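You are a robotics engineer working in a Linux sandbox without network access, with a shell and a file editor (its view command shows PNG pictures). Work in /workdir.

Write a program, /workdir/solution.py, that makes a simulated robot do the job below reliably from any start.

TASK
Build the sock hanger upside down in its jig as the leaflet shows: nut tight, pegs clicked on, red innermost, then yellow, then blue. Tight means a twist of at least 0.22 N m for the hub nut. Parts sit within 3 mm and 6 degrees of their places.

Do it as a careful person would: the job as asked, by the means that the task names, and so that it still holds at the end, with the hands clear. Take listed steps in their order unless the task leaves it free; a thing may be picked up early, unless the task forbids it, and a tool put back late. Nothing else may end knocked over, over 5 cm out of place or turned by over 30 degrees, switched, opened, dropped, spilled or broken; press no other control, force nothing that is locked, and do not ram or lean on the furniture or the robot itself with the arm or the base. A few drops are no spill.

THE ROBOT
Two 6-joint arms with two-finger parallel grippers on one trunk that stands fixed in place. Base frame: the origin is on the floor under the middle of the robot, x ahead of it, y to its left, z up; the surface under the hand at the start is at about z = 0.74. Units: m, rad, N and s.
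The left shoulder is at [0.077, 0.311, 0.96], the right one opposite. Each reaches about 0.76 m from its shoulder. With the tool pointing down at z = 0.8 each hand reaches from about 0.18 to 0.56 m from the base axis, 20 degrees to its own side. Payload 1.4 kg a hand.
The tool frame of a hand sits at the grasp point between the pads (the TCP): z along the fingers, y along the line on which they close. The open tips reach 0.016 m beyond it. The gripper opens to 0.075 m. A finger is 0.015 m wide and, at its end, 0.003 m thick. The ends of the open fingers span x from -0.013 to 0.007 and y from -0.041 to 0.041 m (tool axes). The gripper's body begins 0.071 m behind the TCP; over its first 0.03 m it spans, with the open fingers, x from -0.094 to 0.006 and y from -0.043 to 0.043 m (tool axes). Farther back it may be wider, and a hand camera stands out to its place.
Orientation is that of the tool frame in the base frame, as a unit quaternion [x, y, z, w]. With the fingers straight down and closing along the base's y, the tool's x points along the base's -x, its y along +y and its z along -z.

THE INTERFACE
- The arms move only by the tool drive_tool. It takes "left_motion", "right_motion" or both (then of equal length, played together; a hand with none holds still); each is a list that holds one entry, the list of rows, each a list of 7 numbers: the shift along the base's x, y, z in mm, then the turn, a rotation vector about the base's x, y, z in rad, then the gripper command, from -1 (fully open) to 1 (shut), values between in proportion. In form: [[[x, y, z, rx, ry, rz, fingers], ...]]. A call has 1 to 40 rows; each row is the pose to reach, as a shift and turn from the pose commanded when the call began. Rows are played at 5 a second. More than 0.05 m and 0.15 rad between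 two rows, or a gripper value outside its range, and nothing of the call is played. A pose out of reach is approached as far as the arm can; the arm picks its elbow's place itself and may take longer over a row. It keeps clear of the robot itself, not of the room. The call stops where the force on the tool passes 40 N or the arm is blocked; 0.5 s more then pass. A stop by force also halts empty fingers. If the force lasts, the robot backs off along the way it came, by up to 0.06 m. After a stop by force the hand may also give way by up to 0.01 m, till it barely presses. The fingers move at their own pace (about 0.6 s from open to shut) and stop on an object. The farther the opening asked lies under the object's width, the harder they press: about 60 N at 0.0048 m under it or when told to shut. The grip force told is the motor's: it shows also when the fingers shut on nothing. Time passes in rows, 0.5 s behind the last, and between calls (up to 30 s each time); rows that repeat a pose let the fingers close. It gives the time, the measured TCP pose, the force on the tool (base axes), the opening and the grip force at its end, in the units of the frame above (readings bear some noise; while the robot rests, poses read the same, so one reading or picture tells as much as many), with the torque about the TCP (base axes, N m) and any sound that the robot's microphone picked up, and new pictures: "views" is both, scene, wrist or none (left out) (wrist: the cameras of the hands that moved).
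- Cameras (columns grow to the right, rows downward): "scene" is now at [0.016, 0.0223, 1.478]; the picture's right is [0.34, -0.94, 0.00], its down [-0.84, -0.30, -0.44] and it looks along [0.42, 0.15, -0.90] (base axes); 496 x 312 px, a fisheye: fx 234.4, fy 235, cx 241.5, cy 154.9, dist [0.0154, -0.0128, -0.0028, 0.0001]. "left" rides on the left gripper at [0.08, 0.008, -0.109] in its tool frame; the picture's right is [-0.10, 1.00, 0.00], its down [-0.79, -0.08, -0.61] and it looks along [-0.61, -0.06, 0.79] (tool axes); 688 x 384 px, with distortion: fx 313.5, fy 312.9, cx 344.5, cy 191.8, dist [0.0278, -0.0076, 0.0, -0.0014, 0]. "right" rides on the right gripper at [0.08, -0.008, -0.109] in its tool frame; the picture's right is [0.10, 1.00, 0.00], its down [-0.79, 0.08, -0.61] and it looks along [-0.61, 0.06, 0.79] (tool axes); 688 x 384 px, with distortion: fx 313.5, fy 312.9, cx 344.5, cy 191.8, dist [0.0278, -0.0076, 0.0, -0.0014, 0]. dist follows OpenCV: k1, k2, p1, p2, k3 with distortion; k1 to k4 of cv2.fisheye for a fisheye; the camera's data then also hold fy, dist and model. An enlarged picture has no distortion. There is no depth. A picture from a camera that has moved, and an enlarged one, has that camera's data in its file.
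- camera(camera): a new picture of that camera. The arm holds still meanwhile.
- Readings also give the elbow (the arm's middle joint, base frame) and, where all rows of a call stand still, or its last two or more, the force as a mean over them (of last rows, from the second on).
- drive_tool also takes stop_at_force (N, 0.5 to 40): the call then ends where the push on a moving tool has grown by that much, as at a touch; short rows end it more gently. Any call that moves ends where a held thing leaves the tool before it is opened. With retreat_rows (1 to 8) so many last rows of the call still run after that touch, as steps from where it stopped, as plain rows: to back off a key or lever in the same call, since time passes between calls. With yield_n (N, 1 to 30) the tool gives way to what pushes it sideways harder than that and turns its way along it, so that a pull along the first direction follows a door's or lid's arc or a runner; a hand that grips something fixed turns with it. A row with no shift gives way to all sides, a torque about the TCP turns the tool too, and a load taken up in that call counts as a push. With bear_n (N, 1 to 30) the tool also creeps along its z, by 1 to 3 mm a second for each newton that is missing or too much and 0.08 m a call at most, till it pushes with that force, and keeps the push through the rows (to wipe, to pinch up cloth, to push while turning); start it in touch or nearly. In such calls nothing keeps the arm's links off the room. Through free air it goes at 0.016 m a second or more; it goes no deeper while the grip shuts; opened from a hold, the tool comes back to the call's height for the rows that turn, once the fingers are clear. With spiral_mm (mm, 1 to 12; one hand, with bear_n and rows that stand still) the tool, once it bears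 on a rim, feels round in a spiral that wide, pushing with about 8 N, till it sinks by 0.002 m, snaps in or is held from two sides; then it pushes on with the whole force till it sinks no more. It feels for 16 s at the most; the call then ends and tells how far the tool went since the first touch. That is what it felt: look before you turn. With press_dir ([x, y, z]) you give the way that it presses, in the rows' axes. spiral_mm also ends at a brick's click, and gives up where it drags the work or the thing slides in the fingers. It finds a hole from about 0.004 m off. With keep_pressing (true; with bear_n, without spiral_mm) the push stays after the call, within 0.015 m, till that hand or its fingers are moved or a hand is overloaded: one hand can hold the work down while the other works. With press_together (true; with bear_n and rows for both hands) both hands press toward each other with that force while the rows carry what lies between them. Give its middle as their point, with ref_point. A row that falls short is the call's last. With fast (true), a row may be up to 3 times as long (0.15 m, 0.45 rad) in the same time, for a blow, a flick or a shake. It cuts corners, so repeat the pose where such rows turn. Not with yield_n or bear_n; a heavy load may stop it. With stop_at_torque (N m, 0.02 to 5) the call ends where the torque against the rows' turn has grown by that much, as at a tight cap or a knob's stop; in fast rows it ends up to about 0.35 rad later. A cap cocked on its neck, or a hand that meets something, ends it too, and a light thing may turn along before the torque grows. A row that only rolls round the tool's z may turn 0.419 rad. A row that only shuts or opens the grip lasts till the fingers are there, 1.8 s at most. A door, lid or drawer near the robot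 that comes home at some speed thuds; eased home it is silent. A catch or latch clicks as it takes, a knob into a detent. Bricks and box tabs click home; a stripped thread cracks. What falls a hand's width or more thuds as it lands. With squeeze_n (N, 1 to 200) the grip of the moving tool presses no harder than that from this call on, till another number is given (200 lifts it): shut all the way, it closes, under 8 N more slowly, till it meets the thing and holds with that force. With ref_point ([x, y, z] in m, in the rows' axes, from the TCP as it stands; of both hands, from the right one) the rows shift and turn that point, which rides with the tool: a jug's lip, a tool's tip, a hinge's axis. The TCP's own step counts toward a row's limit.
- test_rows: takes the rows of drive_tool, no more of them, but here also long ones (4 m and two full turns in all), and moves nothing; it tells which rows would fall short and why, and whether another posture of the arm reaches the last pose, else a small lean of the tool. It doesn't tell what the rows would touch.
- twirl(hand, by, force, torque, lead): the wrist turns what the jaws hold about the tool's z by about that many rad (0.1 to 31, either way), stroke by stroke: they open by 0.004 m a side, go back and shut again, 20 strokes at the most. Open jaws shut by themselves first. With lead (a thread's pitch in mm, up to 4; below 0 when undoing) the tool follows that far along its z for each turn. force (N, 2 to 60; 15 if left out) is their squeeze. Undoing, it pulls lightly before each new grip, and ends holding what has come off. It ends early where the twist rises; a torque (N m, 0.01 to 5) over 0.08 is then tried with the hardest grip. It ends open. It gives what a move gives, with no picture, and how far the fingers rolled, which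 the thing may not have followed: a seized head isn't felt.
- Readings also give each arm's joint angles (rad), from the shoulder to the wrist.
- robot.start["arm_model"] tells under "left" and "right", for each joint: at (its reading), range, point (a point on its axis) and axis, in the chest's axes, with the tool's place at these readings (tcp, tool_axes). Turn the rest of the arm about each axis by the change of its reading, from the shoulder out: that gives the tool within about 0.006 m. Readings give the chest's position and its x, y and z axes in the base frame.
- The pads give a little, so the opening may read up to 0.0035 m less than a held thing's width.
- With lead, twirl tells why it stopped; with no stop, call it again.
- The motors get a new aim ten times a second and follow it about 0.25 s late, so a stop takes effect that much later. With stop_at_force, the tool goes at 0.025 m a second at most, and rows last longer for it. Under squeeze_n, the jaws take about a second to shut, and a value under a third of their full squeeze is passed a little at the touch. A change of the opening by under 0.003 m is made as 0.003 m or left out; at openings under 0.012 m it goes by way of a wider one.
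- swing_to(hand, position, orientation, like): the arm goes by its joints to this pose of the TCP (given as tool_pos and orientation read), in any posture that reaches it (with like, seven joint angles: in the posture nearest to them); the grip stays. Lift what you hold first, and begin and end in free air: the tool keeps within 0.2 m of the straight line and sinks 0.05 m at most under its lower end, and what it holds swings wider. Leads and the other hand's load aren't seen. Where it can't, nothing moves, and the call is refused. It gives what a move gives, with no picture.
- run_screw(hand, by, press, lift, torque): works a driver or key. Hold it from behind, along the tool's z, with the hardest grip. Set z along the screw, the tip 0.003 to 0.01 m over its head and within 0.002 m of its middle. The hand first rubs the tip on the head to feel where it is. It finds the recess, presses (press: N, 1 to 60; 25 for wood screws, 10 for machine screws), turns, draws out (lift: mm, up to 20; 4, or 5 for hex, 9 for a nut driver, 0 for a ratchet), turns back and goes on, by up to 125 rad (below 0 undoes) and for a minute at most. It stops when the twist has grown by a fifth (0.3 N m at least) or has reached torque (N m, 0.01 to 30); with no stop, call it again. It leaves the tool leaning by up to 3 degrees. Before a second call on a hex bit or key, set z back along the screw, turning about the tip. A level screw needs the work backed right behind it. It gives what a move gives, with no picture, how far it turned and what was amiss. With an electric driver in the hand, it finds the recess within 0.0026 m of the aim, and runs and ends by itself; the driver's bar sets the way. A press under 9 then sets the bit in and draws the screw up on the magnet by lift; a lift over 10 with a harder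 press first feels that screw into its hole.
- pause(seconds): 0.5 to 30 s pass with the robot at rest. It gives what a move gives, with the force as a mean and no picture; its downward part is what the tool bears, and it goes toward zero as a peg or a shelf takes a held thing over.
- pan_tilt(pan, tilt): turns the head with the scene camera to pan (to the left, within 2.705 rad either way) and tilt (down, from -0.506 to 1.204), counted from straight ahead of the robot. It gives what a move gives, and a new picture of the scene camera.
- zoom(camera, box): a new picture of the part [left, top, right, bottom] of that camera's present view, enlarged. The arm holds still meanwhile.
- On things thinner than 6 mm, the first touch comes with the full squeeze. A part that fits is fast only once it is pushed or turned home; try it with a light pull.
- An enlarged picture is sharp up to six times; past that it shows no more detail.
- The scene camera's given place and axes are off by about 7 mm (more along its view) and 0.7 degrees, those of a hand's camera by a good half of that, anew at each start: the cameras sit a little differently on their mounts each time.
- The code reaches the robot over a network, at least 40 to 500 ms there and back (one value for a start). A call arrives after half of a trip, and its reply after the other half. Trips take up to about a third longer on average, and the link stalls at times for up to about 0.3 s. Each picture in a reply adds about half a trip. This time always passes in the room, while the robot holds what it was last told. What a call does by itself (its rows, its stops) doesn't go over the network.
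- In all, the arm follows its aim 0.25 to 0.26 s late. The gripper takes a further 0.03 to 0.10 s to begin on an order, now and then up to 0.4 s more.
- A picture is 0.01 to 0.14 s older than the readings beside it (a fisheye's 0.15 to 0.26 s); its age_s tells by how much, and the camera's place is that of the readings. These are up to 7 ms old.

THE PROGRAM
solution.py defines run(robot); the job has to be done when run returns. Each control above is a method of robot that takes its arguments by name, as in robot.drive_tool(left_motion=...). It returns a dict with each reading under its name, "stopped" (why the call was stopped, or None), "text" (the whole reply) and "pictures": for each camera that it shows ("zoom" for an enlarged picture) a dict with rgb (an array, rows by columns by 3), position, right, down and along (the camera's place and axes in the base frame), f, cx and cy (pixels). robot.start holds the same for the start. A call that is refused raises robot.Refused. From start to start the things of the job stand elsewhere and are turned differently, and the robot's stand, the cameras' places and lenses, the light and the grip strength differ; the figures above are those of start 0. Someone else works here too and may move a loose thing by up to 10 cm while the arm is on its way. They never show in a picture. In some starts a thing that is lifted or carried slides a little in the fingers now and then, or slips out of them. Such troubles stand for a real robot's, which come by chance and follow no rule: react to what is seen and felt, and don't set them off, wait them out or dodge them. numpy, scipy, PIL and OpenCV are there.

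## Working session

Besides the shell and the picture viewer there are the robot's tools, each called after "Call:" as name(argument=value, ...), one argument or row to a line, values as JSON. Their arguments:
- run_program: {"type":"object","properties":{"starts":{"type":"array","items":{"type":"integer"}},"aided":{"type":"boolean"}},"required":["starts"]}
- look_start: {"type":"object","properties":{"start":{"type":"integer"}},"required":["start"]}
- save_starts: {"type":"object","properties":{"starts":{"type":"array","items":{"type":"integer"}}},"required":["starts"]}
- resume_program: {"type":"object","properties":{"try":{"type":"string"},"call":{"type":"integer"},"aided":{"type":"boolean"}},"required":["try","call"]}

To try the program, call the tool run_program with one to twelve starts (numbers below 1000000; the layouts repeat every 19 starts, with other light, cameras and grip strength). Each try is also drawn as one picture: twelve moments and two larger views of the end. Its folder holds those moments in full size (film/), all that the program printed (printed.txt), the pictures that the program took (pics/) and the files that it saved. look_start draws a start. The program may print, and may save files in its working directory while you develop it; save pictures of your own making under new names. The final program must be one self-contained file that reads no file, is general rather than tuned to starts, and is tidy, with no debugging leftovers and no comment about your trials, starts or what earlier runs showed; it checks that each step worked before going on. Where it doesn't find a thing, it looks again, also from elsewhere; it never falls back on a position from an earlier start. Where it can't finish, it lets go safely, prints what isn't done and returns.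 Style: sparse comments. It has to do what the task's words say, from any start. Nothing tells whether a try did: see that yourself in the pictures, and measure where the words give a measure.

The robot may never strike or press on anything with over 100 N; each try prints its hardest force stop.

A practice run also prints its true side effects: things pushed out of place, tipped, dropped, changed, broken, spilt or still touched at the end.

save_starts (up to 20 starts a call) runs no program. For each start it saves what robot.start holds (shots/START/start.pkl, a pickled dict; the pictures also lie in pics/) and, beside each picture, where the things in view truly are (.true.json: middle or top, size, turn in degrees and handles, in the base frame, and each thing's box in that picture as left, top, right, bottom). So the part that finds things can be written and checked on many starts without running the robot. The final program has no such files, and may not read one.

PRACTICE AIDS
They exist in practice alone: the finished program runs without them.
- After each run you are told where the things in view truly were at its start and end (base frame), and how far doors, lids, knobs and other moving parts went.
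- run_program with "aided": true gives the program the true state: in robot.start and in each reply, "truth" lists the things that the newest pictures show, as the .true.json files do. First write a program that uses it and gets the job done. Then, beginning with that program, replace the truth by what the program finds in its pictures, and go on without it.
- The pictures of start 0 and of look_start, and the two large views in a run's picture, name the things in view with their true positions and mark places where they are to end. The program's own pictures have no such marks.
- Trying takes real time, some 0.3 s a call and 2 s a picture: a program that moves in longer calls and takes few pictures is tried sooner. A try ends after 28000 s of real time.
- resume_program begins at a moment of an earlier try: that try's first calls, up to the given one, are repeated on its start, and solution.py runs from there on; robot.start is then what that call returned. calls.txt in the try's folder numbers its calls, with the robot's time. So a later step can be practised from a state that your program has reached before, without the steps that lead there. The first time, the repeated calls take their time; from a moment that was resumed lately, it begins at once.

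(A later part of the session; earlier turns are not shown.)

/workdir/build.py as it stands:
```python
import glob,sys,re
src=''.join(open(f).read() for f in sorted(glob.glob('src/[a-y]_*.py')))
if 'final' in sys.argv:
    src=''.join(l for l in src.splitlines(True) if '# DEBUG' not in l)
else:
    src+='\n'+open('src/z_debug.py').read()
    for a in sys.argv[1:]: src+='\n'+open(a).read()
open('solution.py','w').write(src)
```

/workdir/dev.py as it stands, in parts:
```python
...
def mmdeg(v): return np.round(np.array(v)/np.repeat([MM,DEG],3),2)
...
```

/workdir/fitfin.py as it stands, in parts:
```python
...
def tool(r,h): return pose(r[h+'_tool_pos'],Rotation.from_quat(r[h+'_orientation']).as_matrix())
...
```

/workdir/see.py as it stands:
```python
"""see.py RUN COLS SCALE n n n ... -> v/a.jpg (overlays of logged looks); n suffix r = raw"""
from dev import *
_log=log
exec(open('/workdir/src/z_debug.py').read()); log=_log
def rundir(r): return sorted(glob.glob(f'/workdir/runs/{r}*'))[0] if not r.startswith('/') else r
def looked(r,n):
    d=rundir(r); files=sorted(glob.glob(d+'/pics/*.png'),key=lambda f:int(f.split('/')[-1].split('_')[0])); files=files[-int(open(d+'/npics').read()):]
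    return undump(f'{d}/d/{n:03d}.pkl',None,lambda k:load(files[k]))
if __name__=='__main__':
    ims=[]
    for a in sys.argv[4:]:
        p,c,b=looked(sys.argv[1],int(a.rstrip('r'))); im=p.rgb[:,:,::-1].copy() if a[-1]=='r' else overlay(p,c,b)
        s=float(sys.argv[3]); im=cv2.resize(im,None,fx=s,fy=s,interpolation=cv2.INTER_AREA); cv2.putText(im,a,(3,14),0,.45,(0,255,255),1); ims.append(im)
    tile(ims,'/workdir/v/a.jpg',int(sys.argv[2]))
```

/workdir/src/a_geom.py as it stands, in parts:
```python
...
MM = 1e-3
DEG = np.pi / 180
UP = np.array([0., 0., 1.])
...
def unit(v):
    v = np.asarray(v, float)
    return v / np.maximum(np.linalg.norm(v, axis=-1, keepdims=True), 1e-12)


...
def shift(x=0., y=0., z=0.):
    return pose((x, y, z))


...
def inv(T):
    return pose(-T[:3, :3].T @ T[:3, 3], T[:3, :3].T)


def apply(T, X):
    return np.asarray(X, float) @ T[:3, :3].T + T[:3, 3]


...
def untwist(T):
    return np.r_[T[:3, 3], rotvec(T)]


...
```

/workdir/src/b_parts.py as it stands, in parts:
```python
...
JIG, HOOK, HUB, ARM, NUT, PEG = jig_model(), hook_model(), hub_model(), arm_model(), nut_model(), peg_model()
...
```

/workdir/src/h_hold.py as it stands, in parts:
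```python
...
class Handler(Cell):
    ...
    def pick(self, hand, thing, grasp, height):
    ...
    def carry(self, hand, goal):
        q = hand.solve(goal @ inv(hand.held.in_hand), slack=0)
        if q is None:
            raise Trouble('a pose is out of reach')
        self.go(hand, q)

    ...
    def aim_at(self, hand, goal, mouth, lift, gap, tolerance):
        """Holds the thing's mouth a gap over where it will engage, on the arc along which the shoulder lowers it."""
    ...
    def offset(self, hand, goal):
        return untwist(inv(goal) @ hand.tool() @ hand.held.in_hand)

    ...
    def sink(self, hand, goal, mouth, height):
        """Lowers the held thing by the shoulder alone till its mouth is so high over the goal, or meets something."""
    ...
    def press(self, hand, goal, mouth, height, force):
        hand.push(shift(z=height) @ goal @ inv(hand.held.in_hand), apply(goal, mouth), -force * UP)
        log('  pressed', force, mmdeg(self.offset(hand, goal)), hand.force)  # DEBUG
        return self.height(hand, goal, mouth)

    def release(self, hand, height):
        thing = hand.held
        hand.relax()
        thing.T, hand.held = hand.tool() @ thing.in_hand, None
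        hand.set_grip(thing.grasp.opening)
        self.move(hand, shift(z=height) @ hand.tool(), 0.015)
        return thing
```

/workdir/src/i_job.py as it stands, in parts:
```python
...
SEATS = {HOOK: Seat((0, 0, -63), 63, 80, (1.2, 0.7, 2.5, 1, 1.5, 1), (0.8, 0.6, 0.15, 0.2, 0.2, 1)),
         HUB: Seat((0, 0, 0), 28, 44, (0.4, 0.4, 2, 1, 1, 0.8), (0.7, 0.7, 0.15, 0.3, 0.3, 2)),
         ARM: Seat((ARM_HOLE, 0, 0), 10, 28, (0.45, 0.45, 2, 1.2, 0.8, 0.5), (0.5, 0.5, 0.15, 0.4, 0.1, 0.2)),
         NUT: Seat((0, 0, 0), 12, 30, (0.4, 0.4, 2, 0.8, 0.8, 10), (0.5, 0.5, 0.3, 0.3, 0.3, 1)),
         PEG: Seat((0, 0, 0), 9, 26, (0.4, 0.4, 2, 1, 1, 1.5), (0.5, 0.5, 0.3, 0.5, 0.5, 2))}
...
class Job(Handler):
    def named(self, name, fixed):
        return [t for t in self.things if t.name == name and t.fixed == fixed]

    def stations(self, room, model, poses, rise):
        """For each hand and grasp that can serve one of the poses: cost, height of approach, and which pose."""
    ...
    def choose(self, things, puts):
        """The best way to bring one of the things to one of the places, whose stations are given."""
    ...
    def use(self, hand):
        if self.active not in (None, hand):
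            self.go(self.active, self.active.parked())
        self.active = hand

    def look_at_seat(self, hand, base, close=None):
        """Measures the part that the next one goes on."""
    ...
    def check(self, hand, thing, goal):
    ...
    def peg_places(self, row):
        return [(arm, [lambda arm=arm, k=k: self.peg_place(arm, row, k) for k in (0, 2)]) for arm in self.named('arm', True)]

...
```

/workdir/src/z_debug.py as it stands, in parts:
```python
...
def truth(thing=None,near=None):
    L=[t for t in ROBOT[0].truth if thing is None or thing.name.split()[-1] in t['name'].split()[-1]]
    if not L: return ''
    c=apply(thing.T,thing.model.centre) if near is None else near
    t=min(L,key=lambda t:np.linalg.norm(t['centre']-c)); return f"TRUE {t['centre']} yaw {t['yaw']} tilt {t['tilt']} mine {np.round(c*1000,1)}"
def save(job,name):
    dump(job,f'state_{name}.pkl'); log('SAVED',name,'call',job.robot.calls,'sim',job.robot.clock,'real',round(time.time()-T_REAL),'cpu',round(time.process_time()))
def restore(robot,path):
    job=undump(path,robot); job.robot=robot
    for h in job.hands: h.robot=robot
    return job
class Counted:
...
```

```bash
cd /workdir; ls runs | tail -1; cat runs/025_start11/log.txt | cut -c1-200
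```

```text
025_start11
[334/0]   stroke 26 opening 0.0307 [ 0.18 -2.49 -0.27 -0.27  0.49  0.  ]
[337/0] False
[339/0]   look [-0.73 -0.12  0.24 -0.11  0.03 -0.28] 0.75/414 0.53/1126 2 [ 0.06 -0.31 -0.74 -0.18 -0.01 -0.09]
[339/2]   nut z 98.26030470515524 TRUE [0.406, -0.02, 0.849] yaw 133.0 tilt 0 mine [410.8 -14.1 848.3] TRUE [0.407, -0.02, 0.831] yaw -53.0 tilt 0 mine [409.7 -13.  830.5]
[341/2]   stroke 23 opening 0.0289 [ 0.03 -0.95 -0.97  0.14  0.83 -0.  ]
[344/2] False
[346/2]   look [-0.41 -0.64  0.37 -0.09 -0.09 -0.09] 0.71/369 0.55/1134 2 [ 0.63 -0.   -1.24  0.04 -0.02  0.05]
[346/4]   nut z 97.76432037552796 TRUE [0.407, -0.021, 0.849] yaw 113.0 tilt 0 mine [411.4 -14.1 847.8] TRUE [0.407, -0.021, 0.831] yaw -53.0 tilt 0 mine [409.7 -13.  830.5]
[349/4]   look [ 0.58 -0.03 -0.6   0.02 -0.15  0.1 ] 0.73/423 0.56/1262 2 [ 0.52  0.31 -0.2   0.06  0.05 -1.55]
[349/6]   PLACED nut [ 0.52  0.31 -0.2   0.06  0.05 -1.55] 0.73 TRUE [0.407, -0.021, 0.849] yaw 113.0 tilt 0 mine [410.9 -13.5 848.8]
[349/6] SAVED nut call 349 sim 765.2 real 235 cpu 5
[349/6] MOUNT red peg left place 0 0 heights 0.03 0.029 at [ 0.    3.06 62.39] tilt 22.500000000000004
[351/6]   look [ 0.14  0.6   0.33  0.03  0.07 -0.09] 0.81/383 0.60/268 2 [-0.42  0.12  0.02  0.17 -0.05  0.03]
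[351/7]   hover miss [-1.67  0.05  1.49 -0.32  0.03 -0.72]
[353/7]   at grasp [-0.52 -0.17 -0.1  -0.18 -0.   -0.36] 1
[354/7]   look [ 0.16  0.26 -0.56  0.04 -0.05  0.02] 0.80/557 0.66/257 0 [ 0.2   0.12 -0.23  0.01 -0.05 -0.08]
[355/8]   gripped 13.7 [ 0.39 -0.    0.71  0.   -0.07  0.  ] moved [-0.39  0.05 -0.71 -0.23  0.07 -0.38]
[358/8]   look [-0.4   0.63 -0.11 -0.11 -0.07  0.13] 0.74/172 0.66/509 0.80/152 0 [ 0.59  0.05  0.01 -0.19  0.03  0.15]
[358/9]     held [ 0.42 -0.39  0.14 -0.31 -0.47 -0.11] sd [0.15 0.57 0.5  0.61 0.19 0.45]
[361/9]   aim [-2.43  3.92 15.07 -0.11 -0.41 -0.39] -> [-0.22 -0.04  0.97  0.14 -0.37 -0.39] 2
[363/9]   look [-0.75  0.27 -0.03 -0.05 -0.04  0.13] 0.66/479 0.65/1018 0.79/401 0 [ 0.87 -0.07 -0.03 -0.24  0.03  0.07]
[363/11]     held [ 0.26  0.74  0.97 -0.39 -0.13 -0.28] sd [0.05 0.28 0.3  0.26 0.11 0.27]
[365/11]   aim [-1.69  0.81  2.02 -0.28 -0.69 -0.82] -> [-0.   -0.13 -0.27 -0.21 -0.47  0.81] 2
[367/11]   look [ 0.13 -0.1  -0.19  0.03  0.13  0.07] 0.68/465 0.66/1007 0.79/404 0 [ 0.1  -0.05 -0.03 -0.11  0.    0.01]
[367/13]     held [ 0.01  0.15  0.26 -0.25 -0.   -0.07] sd [0.05 0.27 0.28 0.27 0.11 0.26]
[369/13]   aim [ 0.48  0.32 -0.1  -0.44 -0.6   0.83] -> [ 0.2   0.13 -0.27 -0.43 -0.65  0.38] 2
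[370/13]   sunk [ 0.14  0.39  7.    0.21 -0.53  0.32] [-6.9  4.6  0.8]
[371/13]   pressed 2 [ 0.36  0.23  7.02 -0.2  -0.02 -0.28] [ 0.4 -1.9  4.2]
[371/13]   MISSED
[375/13]   look [-0.07  0.81 -0.96 -0.09  0.    0.04] 0.75/501 0.69/982 0.81/392 0 [ 0.33 -0.08 -0.04 -0.42  0.    0.04]
[375/15]     held [ 0.01  0.1   0.12 -0.09 -0.01 -0.04] sd [0.05 0.26 0.29 0.28 0.11 0.26]
[386/15]   aim [-1.37  5.61 17.8  -0.24  0.02  0.37] -> [ 0.06  0.06  0.08  0.29 -0.1  -0.58] 10
[388/15]   look [-0.08  0.3  -0.59 -0.02  0.02  0.03] 0.73/466 0.66/1016 0.79/404 0 [-0.   -0.05 -0.05 -0.05 -0.    0.  ]
[388/17]     held [-0.04  0.03  0.07  0.01  0.04  0.04] sd [0.05 0.27 0.28 0.27 0.11 0.25]
[390/17]   aim [ 0.03  0.55  0.66  0.28 -0.09 -0.54] -> [-0.01 -0.29  0.97  0.1   0.   -0.38] 2
[391/17]   sunk [ 0.1  -0.24  8.77  0.65  0.25 -0.36] [-4.7  2.7  2. ]
[392/17]   pressed 2 [ 0.1  -0.59  9.47 -0.52 -0.02  0.37] [ 7.7 -4.1  5.3]
[392/17]   MISSED
[394/17]   aim [-2.11  4.33  6.21 -0.19  0.19  0.28] -> [-0.11 -0.39 -0.32  0.09 -0.02 -0.09] 0
[396/17]   look [ 0.26  0.89 -0.68 -0.15  0.03  0.1 ] 0.76/492 0.65/982 0.79/401 0 [ 0.17 -0.03 -0.06 -0.3  -0.01  0.05]
[396/19]     held [ 0.03  0.04  0.01  0.02 -0.03  0.08] sd [0.05 0.27 0.28 0.27 0.11 0.26]
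[396/19]   aim [ 0.04 -0.32  1.14 -0.04 -0.13 -0.07] -> [ 0.04 -0.32  1.14 -0.04 -0.13 -0.07] 0
[397/19]   sunk [ 1.32 -1.39  9.48  0.45  0.   -0.12] [-8.1  5.3  0.1]
[398/19]   pressed 2 [ 1.25 -2.15 10.34 -0.81 -0.33 -0.14] [ 7.1 -6.   5.8]
[398/19]   MISSED
[401/19]   aim [-1.06  1.29  7.17 -0.45 -0.27 -0.09] -> [ 0.03  0.11 -1.18  0.2  -0.18 -0.26] 1
[403/19]   look [-0.44  0.33 -0.77  0.06 -0.07  0.05] 0.77/453 0.64/1020 0.79/407 0 [-0.01 -0.12 -0.06 -0.21 -0.01  0.02]
[403/21]     held [ 0.03 -0.03  0.   -0.03 -0.04  0.04] sd [0.05 0.27 0.28 0.27 0.11 0.25]
[406/21]   aim [-0.5   0.91 -0.81  0.23 -0.25 -0.31] -> [ 0.21  0.09 -0.22  0.01 -0.23  0.24] 3
[407/21]   sunk [ 1.06  0.74  8.38  0.5  -0.11  0.13] [-4.7  2.7  0.9]
[408/21]   pressed 2 [ 0.31  0.49  9.13 -0.33 -0.16  0.07] [ 8.5 -4.9  6.4]
[408/21]   MISSED
[410/21]   aim [ 0.14  2.07  8.03 -0.22 -0.2   0.14] -> [ 0.12 -0.38  1.06 -0.01  0.02  0.05] 0
[412/21]   look [ 0.17  0.38 -0.7  -0.02  0.05  0.03] 0.79/471 0.64/1004 0.79/404 0 [ 0.13 -0.07 -0.06 -0.18 -0.01  0.  ]
[412/23]     held [-0.01  0.02  0.02 -0.    0.01  0.03] sd [0.05 0.27 0.28 0.28 0.11 0.25]
[412/23]   aim [ 0.29  0.14  1.72 -0.04 -0.02  0.1 ] -> [ 0.29  0.14  1.72 -0.04 -0.02  0.1 ] 0
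[413/23]   sunk [0.2  1.49 8.3  0.68 0.16 0.12] [-7.9  4.  -0.1]
[414/23]   pressed 2 [ 0.41  0.68  8.74 -0.09 -0.06  0.11] [ 9.  -4.9  6.4]
[414/23]   MISSED
[420/23]   aim [0.86 3.85 5.3  0.14 0.06 0.14] -> [-0.28 -0.31  1.04 -0.31  0.5   0.42] 4
[422/23]   look [-0.1   0.34 -0.36 -0.03 -0.    0.02] 0.78/484 0.65/989 0.79/401 0 [-0.   -0.03 -0.06 -0.09 -0.01  0.02]
[422/25]     held [ 0.02  0.07  0.02  0.07 -0.01  0.04] sd [0.05 0.26 0.28 0.27 0.11 0.25]
[422/25]   aim [-0.37 -0.03  1.54 -0.26  0.48  0.43] -> [-0.37 -0.03  1.54 -0.26  0.48  0.43] 0
[423/25]   sunk [-1.61  0.05  9.32  0.35  0.56  0.55] [-5.2  3.2  1.8]
[424/25]   pressed 2 [ 0.06  0.27  9.34 -0.32 -0.12  0.2 ] [ 7.8 -6.   6.4]
[424/25]   MISSED
[426/25]   aim [-0.85  4.61  6.07 -0.16  0.15  0.14] -> [-0.17  0.4  -1.95  0.27  0.21  0.09] 0
[428/25]   look [ 0.22  0.8  -0.58 -0.15  0.02  0.05] 0.79/474 0.65/982 0.78/406 0 [ 0.02 -0.09 -0.06 -0.02 -0.02 -0.01]
[428/27]     held [ 0.02 -0.    0.04 -0.04 -0.03  0.01] sd [0.05 0.27 0.28 0.27 0.11 0.25]
[436/27]   aim [ 0.05  0.49 -0.61  0.08  0.14  0.11] -> [-0.03  0.13 -0.95 -0.01  0.45  0.33] 8
[437/27]   sunk [-0.65 -1.18  9.36  0.31  0.47  0.35] [-4.6  2.4  2.5]
[438/27]   pressed 2 [ 0.4  -1.53 10.4  -0.55 -0.1   0.35] [ 9.  -6.   6.3]
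[438/27]   MISSED
[442/27]   aim [-3.37  3.4   7.94 -0.39  0.27  0.27] -> [ 0.22  0.21 -1.06  0.22 -0.27 -0.35] 2
[444/27]   look [-0.44  1.1  -0.53 -0.11 -0.03  0.2 ] 0.79/489 0.66/1002 0.79/405 0 [ 0.1   0.04 -0.06  0.02 -0.01  0.04]
[444/29]     held [-0.04  0.04  0.01  0.06  0.04  0.03] sd [0.05 0.27 0.28 0.27 0.11 0.25]
[445/29]   aim [-0.42  0.22  0.36  0.17 -0.4  -0.47] -> [ 0.12  0.25  0.38  0.19 -0.61 -0.74] 1
[446/29]   sunk [ 1.81 -1.63 10.01  0.52 -0.32 -0.86] [-5.5  3.4  2. ]
[447/29]   pressed 2 [ 1.42 -2.26 10.58 -0.81 -0.45  0.31] [ 5.1 -3.   4.5]
[447/29]   MISSED
[450/29]   aim [-1.82  0.55 10.42 -0.76 -0.43  0.36] -> [ 0.2   0.07  1.67 -0.17 -0.37 -0.54] 1
[452/29]   look [-0.17  0.26 -0.69  0.04 -0.    0.02] 0.79/482 0.65/1004 0.79/401 0 [-0.03 -0.11 -0.06 -0.04 -0.02 -0.02]
[452/31]     held [ 0.01 -0.   -0.04  0.02  0.    0.02] sd [0.05 0.27 0.28 0.27 0.11 0.25]
[454/31]   aim [ 0.11  0.8   1.97 -0.12 -0.38 -0.5 ] -> [ 0.17  0.07  0.51 -0.06 -0.26 -0.34] 2
[455/31]   sunk [ 2.24  0.54  9.65  0.4   0.02 -0.39] [-6.2  3.2  1.5]
[456/31]   pressed 2 [ 1.    0.18 10.31 -0.28 -0.11  0.38] [ 9.4 -4.2  6.8]
[456/31]   MISSED
[459/31]   aim [-0.47  0.77 10.29 -0.34 -0.08  0.41] -> [ 0.25  0.15  0.52  0.16 -0.16 -0.4 ] 1
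[461/31]   look [ 0.19  0.27 -0.82  0.01  0.03  0.02] 0.80/457 0.64/1017 0.79/407 0 [-0.07 -0.1  -0.06 -0.02 -0.01 -0.  ]
[461/33]     held [ 0.01 -0.03 -0.01 -0.01 -0.04  0.03] sd [0.06 0.27 0.29 0.27 0.11 0.26]
[462/33]   aim [ 0.63  0.89  1.03  0.15 -0.22 -0.34] -> [-0.3   0.15 -0.31  0.12  0.49  0.67] 1
[463/33]   sunk [0.71 2.52 8.08 0.69 0.49 0.77] [-6.3  3.4  0. ]
[464/33]   pressed 2 [-0.21  1.69  9.    0.09  0.09 -0.03] [ 8.9 -3.9  6.5]
[464/33]   MISSED
[467/33]   aim [0.44 2.17 8.7  0.06 0.13 0.06] -> [-0.29 -0.13  0.01 -0.02  0.46 -0.13] 1
[469/33]   look [ 0.01  0.07 -0.66  0.05  0.01  0.  ] 0.82/454 0.63/1009 0.78/408 0 [ 0.11 -0.01 -0.06 -0.02 -0.01  0.02]
[469/35]     held [ 0.03  0.03  0.04  0.01 -0.04  0.  ] sd [0.05 0.27 0.28 0.27 0.11 0.26]
[472/35]   aim [-0.28  0.61  0.2   0.04  0.41 -0.13] -> [-0.03  0.05 -0.04 -0.04  0.44 -0.01] 3
[473/35]   sunk [-1.26  2.43  7.53  0.57  0.65  0.03] [-6.4  4.3  1.1]
[474/35]   pressed 2 [-0.04  1.76  6.5   0.24  0.17  0.13] [ 3.6 -1.3  7.2]
[474/35]   MISSED
[480/35]   aim [1.11 3.12 5.59 0.19 0.4  0.04] -> [-0.14  0.21  0.65 -0.09  0.63 -0.35] 4
[482/35]   look [-0.1   0.26  0.23 -0.07 -0.    0.09] 0.79/487 0.66/1002 0.78/404 0 [-0.11  0.27 -0.08 -0.07  0.01  0.16]
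[482/37]     held [ 0.01  0.13  0.06  0.1   0.   -0.  ] sd [0.05 0.27 0.29 0.27 0.11 0.26]
[482/37]   aim [-0.1  -0.29  1.07 -0.04  0.51 -0.54] -> [-0.1  -0.29  1.07 -0.04  0.51 -0.54] 0
[483/37]   sunk [-2.3   0.01  9.43  0.43  0.8  -0.39] [-6.2  4.1  0.7]
[484/37]   pressed 2 [-1.09  0.74  9.96 -0.27  0.31 -0.2 ] [ 8.8 -4.4  5.9]
[484/37]   MISSED
[491/37]   aim [-1.35  6.09  6.45  0.03  0.52 -0.43] -> [ 0.12  0.24 -0.13 -0.08  0.67  0.13] 5
[493/37]   look [-0.21  0.82  0.17 -0.19 -0.1   0.17] 0.78/499 0.66/971 0.79/401 0 [-0.08 -0.   -0.06  0.02 -0.01  0.05]
[493/39]     held [ 0.01 -0.07 -0.02 -0.07 -0.01 -0.  ] sd [0.05 0.27 0.28 0.27 0.11 0.26]
[494/39]   aim [-0.28 -0.55  1.03 -0.33  0.53 -0.09] -> [-0.11 -0.15  0.78 -0.23  0.39 -0.49] 1
[495/39]   sunk [-1.98 -1.84  9.47  0.21  0.62 -0.36] [-3.2  1.   3.5]
[496/39]   pressed 2 [-0.97 -1.52 10.39 -0.52  0.14 -0.16] [ 9.  -5.7  6.2]
[496/39]   MISSED
[503/39]   aim [-2.29  3.39 10.15 -0.58  0.23 -0.28] -> [-0.31  0.15  0.68 -0.18  0.31 -0.05] 5
[505/39]   look [-0.44  0.38  0.09 -0.06 -0.    0.07] 0.79/502 0.67/971 0.80/393 0 [ 0.03 -0.04 -0.05  0.04 -0.02 -0.01]
[505/41]     held [-0.    0.01 -0.02 -0.02  0.    0.  ] sd [0.05 0.27 0.29 0.28 0.11 0.26]
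[506/41]   aim [-0.78 -0.08  1.1  -0.26  0.25 -0.07] -> [-0.08 -0.15  0.81 -0.19 -0.21 -0.8 ] 1
[507/41]   sunk [-0.19 -2.62  9.4   0.25  0.14 -0.83] [-4.3  3.1  1.7]
[508/41]   pressed 2 [ 0.84 -2.13 10.11 -0.8  -0.29  0.59] [ 9.  -5.4  6.9]
[508/41]   MISSED
```

```bash
cd /workdir
python3 see.py 025_start11 2 0.9 12 13 13r 17
```

```text
(no output)
```

View /workdir/v/a.jpg

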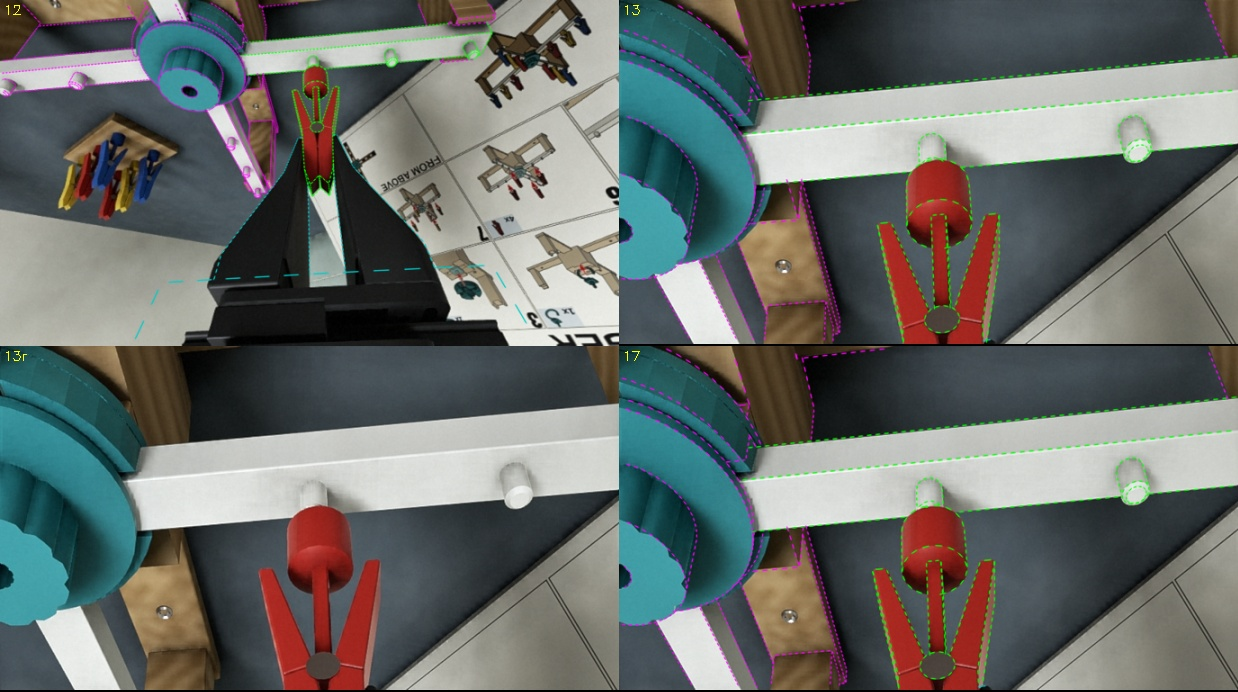

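```bash
cd /workdir; cat > t/r.py <<'E'
def run(robot):
    j=restore(Counted(robot,349),'/workdir/runs/025_start11/state_nut.pkl')
    global log
    log0=log
    def log(*a):
        if not str(a[0]).strip().startswith(('look','hover','at grasp')): log0(*a)
    places=j.peg_places(0); seat=SEATS[PEG]
    for n,hop in enumerate([(0,0),(0,0),(1.5,0),(0,1.5)]):
        room=j.room()
        thing,i,k,hand,grasp,low,high=j.choose(j.named('red peg',False),[j.stations(room,PEG,[f() for f in poses],seat.rise) for _,poses in places])
        base,place=places[i][0],places[i][1][k]; del places[i]
        log('MOUNT',hand.side,'ray',unit(apply(grasp.T@hand.lens,[0,0,0])),'across',grasp.T[:3,1],'tilt',np.arccos(-grasp.T[2,2])/DEG)
        j.use(hand); j.pick(hand,thing,grasp,low); first=thing.in_hand
        base.doubt=SEATS[ARM].doubt
        j.carry(hand,shift(z=high)@place()); j.look_at_seat(hand,base)
        aim=lambda: j.aim_at(hand,place()@shift(*np.array(hop)*MM),seat.mouth,seat.lift,4*MM,seat.tolerance)
        spot=apply(place(),[0,0,.009])
        aim()
        for _ in range(3):
            j.look_at_seat(hand,base,spot)
            if aim()<2.5: break
        j.sink(hand,place(),seat.mouth,.005)
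        def see():
            keep=thing.in_hand; j.look_at_seat(hand,base,spot)
            log('   SEEN',mmdeg(j.offset(hand,place())),'by pick',mmdeg(untwist(inv(place())@hand.tool()@first)),truth(thing,place()[:3,3]+.037*UP)[:48])
        see()
        for f in (3,7,12,18,24,30):
            z=j.press(hand,place()@shift(*j.offset(hand,place())[:2]),np.zeros(3),.003,f)
            if f in(3,12,30) or 'click' in hand.reply['text']: see()
            if 'click' in hand.reply['text']: break
        log(hand.reply['text'][-300:]) if n==0 else 0
        j.release(hand,.035); j.check(hand,thing,place()); save(j,'red%d'%n)
E
python3 build.py t/r.py
```

```text
(no output)
```

Call:
resume_program(
  try="025_start11",
  call=349,
  aided=true,
)

```text
start 11: the program ran to its end; ended at 1059 s after 203 calls; force stops 0; side effects: none; picture: runs/026_start11/film.png
truly, at the start (base frame, m): hanger hook middle [0.272, 0.231, 0.751], turned -15.0 degrees; hanger hub middle [0.268, -0.206, 0.747], turned 33.0 degrees; hanger arm middle [0.381, 0.5, 0.75], turned -154.0 degrees; hanger arm middle [0.499, -0.308, 0.75], turned 71.0 degrees; hanger arm middle [0.472, 0.264, 0.75], turned 163.0 degrees; hanger arm middle [0.558, -0.466, 0.75], turned 71.0 degrees; hub nut middle [0.277, 0.006, 0.75], turned 48.0 degrees; hanger peg middle [0.466, 0.152, 0.791], turned -43.0 degrees; hanger peg middle [0.398, -0.31, 0.791], turned -20.0 degrees; hanger peg middle [0.37, -0.254, 0.791], turned -20.0 degrees; hanger peg middle [0.406, 0.088, 0.791], turned -43.0 degrees; hanger peg middle [0.341, -0.337, 0.791], turned -20.0 degrees; hanger peg middle [0.403, 0.151, 0.791], turned -43.0 degrees; hanger peg middle [0.383, -0.352, 0.791], turned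 -20.0 degrees; hanger peg middle [0.373, 0.118, 0.791], turned -43.0 degrees; hanger peg middle [0.413, -0.269, 0.791], turned -20.0 degrees
truly, at the end (base frame, m): hanger hook middle [0.407, -0.02, 0.803], turned 128.0 degrees; hanger hub middle [0.407, -0.02, 0.831], turned -53.0 degrees; hanger arm middle [0.339, -0.078, 0.837], turned -139.0 degrees; hanger arm middle [0.477, 0.037, 0.837], turned 40.0 degrees; hanger arm middle [0.35, 0.048, 0.837], turned 131.0 degrees; hanger arm middle [0.464, -0.089, 0.837], turned -50.0 degrees; hub nut middle [0.407, -0.02, 0.849], turned 113.0 degrees; hanger peg middle [0.461, 0.024, 0.876], turned -140.0 degrees; hanger peg middle [0.397, -0.31, 0.791], turned -20.0 degrees; hanger peg middle [0.37, -0.254, 0.791], turned -20.0 degrees; hanger peg middle [0.362, 0.033, 0.876], turned 131.0 degrees; hanger peg middle [0.34, -0.337, 0.791], turned -20.0 degrees; hanger peg middle [0.403, 0.151, 0.791], turned -43.0 degrees; hanger peg middle [0.354, -0.065, 0.876], turned 41.0 degrees; hanger peg middle [0.373, 0.119, 0.791], turned -43.0 degrees; hanger peg middle [0.412, -0.269, 0.791], turned -20.0 degrees
```

```bash
cd /workdir; ls runs | tail -1; grep -v " held \[" runs/026_start11/log.txt | cut -c1-200
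```

```text
026_start11
[349/0] MOUNT left ray [0.03 0.66 0.75] across [1. 0. 0.] tilt 22.500000000000004
[356/2]   gripped 13.7 [ 0.45 -0.    1.05  0.   -0.37  0.  ] moved [-0.45  0.33 -1.05 -0.54  0.37 -0.59]
[367/3]   aim [-3.01  4.67 13.57  0.22  0.73 -0.56] -> [-0.39 -0.19  0.3   0.08  0.71  0.17] 7
[370/5]   aim [-1.23  0.49  0.95 -0.48  0.72 -0.02] -> [-0.08  0.14  0.45 -0.4   0.19 -0.79] 1
[375/7]   aim [-0.19  0.56  1.35 -0.67  0.18 -0.78] -> [-0.1  -0.2   0.88 -0.8   0.46 -0.34] 3
[376/7]   sunk [-0.41 -0.09  7.68 -0.14  0.75 -0.17] [-5.1  3.7  0.9]
[378/9]    SEEN [-0.5  -0.32  8.84 -0.39  0.65 -0.12] by pick [ 0.35 -1.02  7.28  0.56 -0.33 -0.02] TRUE [0.462, 0.023, 0.884] yaw -140.0 tilt 1 min
[379/9]   pressed 3 [-0.81 -0.09  7.62 -0.13  0.13 -0.19] [ 1.7 -0.8 10.4]
[381/11]    SEEN [-0.42 -0.4   8.48 -0.33  0.11 -0.06] by pick [ 0.45 -1.09  6.89  0.7  -0.89  0.  ] TRUE [0.462, 0.023, 0.884] yaw -140.0 tilt 1 min
[382/11]   pressed 7 [ 0.28  0.57  7.43 -0.2   0.07 -0.1 ] [ 3.3 -3.  15.1]
[383/11]   pressed 12 [-0.53  0.52  5.92 -0.12  0.2  -0.1 ] [-2.5  2.2 15.6]
[385/13]    SEEN [-0.25 -0.11  8.05 -0.26  0.04 -0.01] by pick [ 0.61 -0.92  6.47  0.62 -0.93 -0.01] TRUE [0.462, 0.023, 0.883] yaw -140.0 tilt 1 min
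[386/13]     TEXT drive_tool ['heard: snap']
[386/13]   pressed 18 [ 0.06  1.89 -1.13  0.59  0.16  0.03] [-2.4  2.4 20.5]
[387/13]   pressed 24 [-0.84  3.34 -3.45  0.8   0.23  0.03] [ 3.8 -2.2 20.1]
[388/13]   pressed 30 [-0.7   1.63 -5.69  0.42  0.15  0.  ] [ 2.6 -0.9 26.1]
[390/15]    SEEN [ 0.18  0.98  1.19 -0.98 -0.44  0.04] by pick [ 0.96  0.42 -0.67  0.04 -1.27  0.02] TRUE [0.462, 0.024, 0.876] yaw -140.0 tilt 0 min
[390/15] nt angles: [-1.3, 0.089, 0.0, 1.592, 1.429, 1.576, -0.005]
right_elbow: [0.0721, -0.3421, 1.2231]
left joints allow a turn about the tool's z of: [1.92, -2.269]
chest position: [-0.0003, 0.0001, 0.96]
chest axes: [[1.0, 0.0, 0.0003], [0.0, 1.0, 0.0], [-0.0003, 0.0, 1.0]]
head pan, tilt: [0.0, 1.049]
[395/17]   PLACED red peg [ 0.17  1.24  1.83 -0.62 -0.34  0.06] 0.79 TRUE [0.462, 0.024, 0.876] yaw -140.0 tilt 0 mine [464.2  32.6 877.9]
[395/17] SAVED red0 call 395 sim 828.9 real 323 cpu 11
[395/17] MOUNT left ray [0.02 0.41 0.91] across [1. 0. 0.] tilt 0.0
[403/19]   gripped 13.5 [ 0.17 -0.    0.78  0.    0.39 -0.  ] moved [-0.17  0.45 -0.78 -0.46 -0.39  0.02]
[412/20]   aim [-4.64 -4.31 14.74 -0.18 -0.2  -0.68] -> [ 0.18 -0.32 -0.18  0.14  0.21  0.35] 4
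[416/22]   aim [ 0.09  0.46  0.35  0.28 -0.17  0.07] -> [ 0.12 -0.11  0.21  0.15 -0.18  0.21] 2
[417/22]   sunk [ 0.03 -0.45  7.69  0.14  0.6   0.1 ] [-1.9  3.1  2.1]
[419/24]    SEEN [-0.05 -0.06  8.46  0.12  0.56  0.  ] by pick [-0.84  0.01  7.34  0.15  1.33  0.19] TRUE [0.362, 0.032, 0.884] yaw 131.0 tilt 1 mine
[420/24]   pressed 3 [ 0.84  0.25  7.66  0.04 -0.3   0.12] [ 4.6 -5.1  5.3]
[422/26]    SEEN [ 0.27  0.42  7.44  0.06 -0.18  0.03] by pick [-0.49  0.45  6.18  0.14  0.54  0.23] TRUE [0.362, 0.032, 0.882] yaw 131.0 tilt 0 mine
[423/26]   pressed 7 [-0.48  0.    4.03  0.05 -0.01  0.04] [-1.4 -0.7 11.7]
[424/26]   pressed 12 [ 0.   -0.35  4.   -0.05 -0.01 -0.06] [ 0.3 -1.  11. ]
[426/28]    SEEN [ 0.22  0.58  5.14  0.05 -0.28  0.01] by pick [-0.58  0.62  3.87  0.17  0.51  0.21] TRUE [0.362, 0.033, 0.88] yaw 131.0 tilt 0 mine 
[427/28]     TEXT drive_tool ['heard: snap']
[427/28]   pressed 18 [-0.82 -0.41 -1.16  0.01  0.41  0.05] [-1.8  0.9 17.8]
[428/28]   pressed 24 [-0.08 -0.33 -0.92 -0.1   0.19 -0.01] [ 3.5 -2.5 19.5]
[429/28]   pressed 30 [-1.01 -0.95 -1.81 -0.24  0.41 -0.08] [ 0.2  0.2 20.7]
[431/30]    SEEN [ 0.16  0.55  0.71 -0.15 -0.14  0.1 ] by pick [-0.67  0.65 -0.75  0.13  0.65  0.24] TRUE [0.363, 0.033, 0.876] yaw 131.0 tilt 0 mine
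[436/32]   PLACED red peg [-0.07  0.52  1.1  -0.2  -0.04  0.05] 0.75 TRUE [0.363, 0.033, 0.876] yaw 131.0 tilt 0 mine [366.9  40.4 877.1]
[436/32] SAVED red1 call 436 sim 893.4 real 516 cpu 18
[436/32] MOUNT right ray [-0.04  0.42  0.91] across [1. 0. 0.] tilt 0.0
[448/34]   gripped 13.7 [-0.22 -0.   -0.18 -0.    0.12 -0.  ] moved [ 0.22  0.26  0.18  0.18 -0.12  0.24]
[466/35]   aim [ 6.26 -3.57 14.5   0.32 -0.61  0.4 ] -> [ 0.23  0.36 -0.11  0.86 -0.36  0.28] 14
[469/37]   aim [ 0.91  1.38  0.9   0.96 -0.64  0.3 ] -> [-0.12  0.19  1.28  0.54 -0.28 -0.58] 1
[471/39]   aim [-0.15  0.3   1.66  0.49 -0.3  -0.47] -> [-0.15  0.3   1.66  0.49 -0.3  -0.47] 0
[472/39]   sunk [ 0.54  0.57  8.35  1.06 -1.16 -0.14] [-5.5 -7.1  1.7]
[474/41]    SEEN [ 0.33  0.62  9.06  1.   -1.05 -0.15] by pick [-0.32  0.1   7.61  1.04 -0.3  -0.39] TRUE [0.353, -0.065, 0.883] yaw 41.0 tilt 1 mine
[475/41]   pressed 3 [-0.42  0.33  7.24  0.56  0.22  0.1 ] [5.2 6.  5.6]
[477/43]    SEEN [-0.05  1.02  8.14  0.78  0.2   0.26] by pick [-0.76  0.43  6.55  0.87  1.    0.05] TRUE [0.353, -0.065, 0.882] yaw 41.0 tilt 1 mine
[478/43]   pressed 7 [0.25 0.05 5.17 0.72 0.03 0.14] [ 1.4  1.7 13.6]
[479/43]   pressed 12 [ 0.14  0.1   4.56  0.72 -0.01  0.43] [ 0.1  1.7 13.3]
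[481/45]    SEEN [-0.51  1.33  5.7   0.79  0.26  0.42] by pick [-1.22  0.65  3.96  0.85  1.01  0.19] TRUE [0.353, -0.065, 0.88] yaw 41.0 tilt 1 mine 
[482/45]     TEXT drive_tool ['heard: snap']
[482/45]   pressed 18 [ 0.64 -0.01  0.94  0.82 -0.34  0.31] [-1.9 -0.8 18.6]
[483/45]   pressed 24 [ 0.24 -0.45  0.72  0.63 -0.11  0.3 ] [ 2.9  3.8 18.3]
[484/45]   pressed 30 [ 0.77 -0.24  0.17  0.28 -0.35  0.16] [-2.  -0.8 21.3]
[486/47]    SEEN [-0.53  1.26  1.84  0.2   0.12  0.27] by pick [-1.23  0.81  0.13  0.47  0.86 -0.06] TRUE [0.354, -0.065, 0.876] yaw 41.0 tilt 0 mine
[491/49]   PLACED red peg [-0.34  0.74  1.01  0.29 -0.01 -0.08] 0.75 TRUE [0.354, -0.065, 0.876] yaw 41.0 tilt 0 mine [358.3 -59.2 877.1]
[491/49] SAVED red2 call 491 sim 976.8 real 768 cpu 25
[491/49] MOUNT right ray [-0.04  0.58  0.81] across [1. 0. 0.] tilt 14.999999999999995
[502/51]   gripped 13.7 [ 1.22 -0.   -0.53  0.   -0.07  0.  ] moved [-1.22  0.75  0.53 -0.09  0.07 -0.22]
[512/52]   aim [-0.45  6.41 15.9   0.16  1.22 -0.11] -> [ 0.15  0.4   0.61  0.57  0.66 -0.52] 6
[522/54]   aim [-0.21  1.43  1.74  0.23  1.   -0.72] -> [-0.14 -0.15  0.1   0.2   0.51 -0.35] 8
[532/56]   aim [-0.87  0.49  0.73  0.01  0.59 -0.57] -> [-0.32 -0.23  0.96 -0.13  0.59 -0.04] 8
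[533/56]   sunk [-0.43  1.28  8.89  0.53  0.49  0.09] [-8.6 -4.7  0.3]
[535/58]    SEEN [-0.82  1.34  9.62  0.43  0.61  0.08] by pick [ 0.34  0.34  7.74  1.16 -0.63  0.03] TRUE [0.462, 0.024, 0.876] yaw -140.0 tilt 0 min
[536/58]   pressed 3 [ 0.15 -0.14  7.68 -0.1   0.31  0.04] [9.6 5.6 6.5]
[538/60]    SEEN [-0.13  1.15  7.81 -0.12  0.43  0.15] by pick [ 1.08  0.1   5.87  0.63 -0.84  0.12] TRUE [0.462, 0.024, 0.876] yaw -140.0 tilt 0 min
[539/60]   pressed 7 [0.53 0.66 5.32 0.17 0.31 0.16] [-0.6  0.2 11.3]
[540/60]     TEXT drive_tool ['heard: snap']
[540/60]   pressed 12 [0.22 0.28 0.63 0.15 0.31 0.17] [ 3.9  1.  12.4]
[542/62]    SEEN [ 0.28  1.32  1.81 -0.07  0.41  0.19] by pick [ 1.5   0.29 -0.07  0.65 -0.89  0.14] TRUE [0.462, 0.024, 0.876] yaw -140.0 tilt 0 min
[543/62]   pressed 18 [0.04 0.52 1.03 0.61 0.28 0.22] [-4.2 -2.8 13.3]
[544/62]   pressed 24 [ 0.37  2.06 -1.61  0.79  0.26  0.27] [ 3.8  2.  22.5]
[545/62]   pressed 30 [ 0.18  1.1  -3.17  0.46  0.33  0.29] [ 3.5  1.4 26.3]
[547/64]    SEEN [ 0.38  1.19  1.58 -0.56  0.43  0.24] by pick [ 1.57  0.31 -0.26  0.27 -0.87  0.18] TRUE [0.462, 0.024, 0.876] yaw -140.0 tilt 0 min
[552/66]   PLACED red peg [ 0.38  0.91  1.72 -0.58  0.11  0.21] 0.78 TRUE [0.461, 0.024, 0.876] yaw -140.0 tilt 0 mine [455.2 -67.8 877.8]
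[552/66] SAVED red3 call 552 sim 1058.7 real 1036 cpu 28
```

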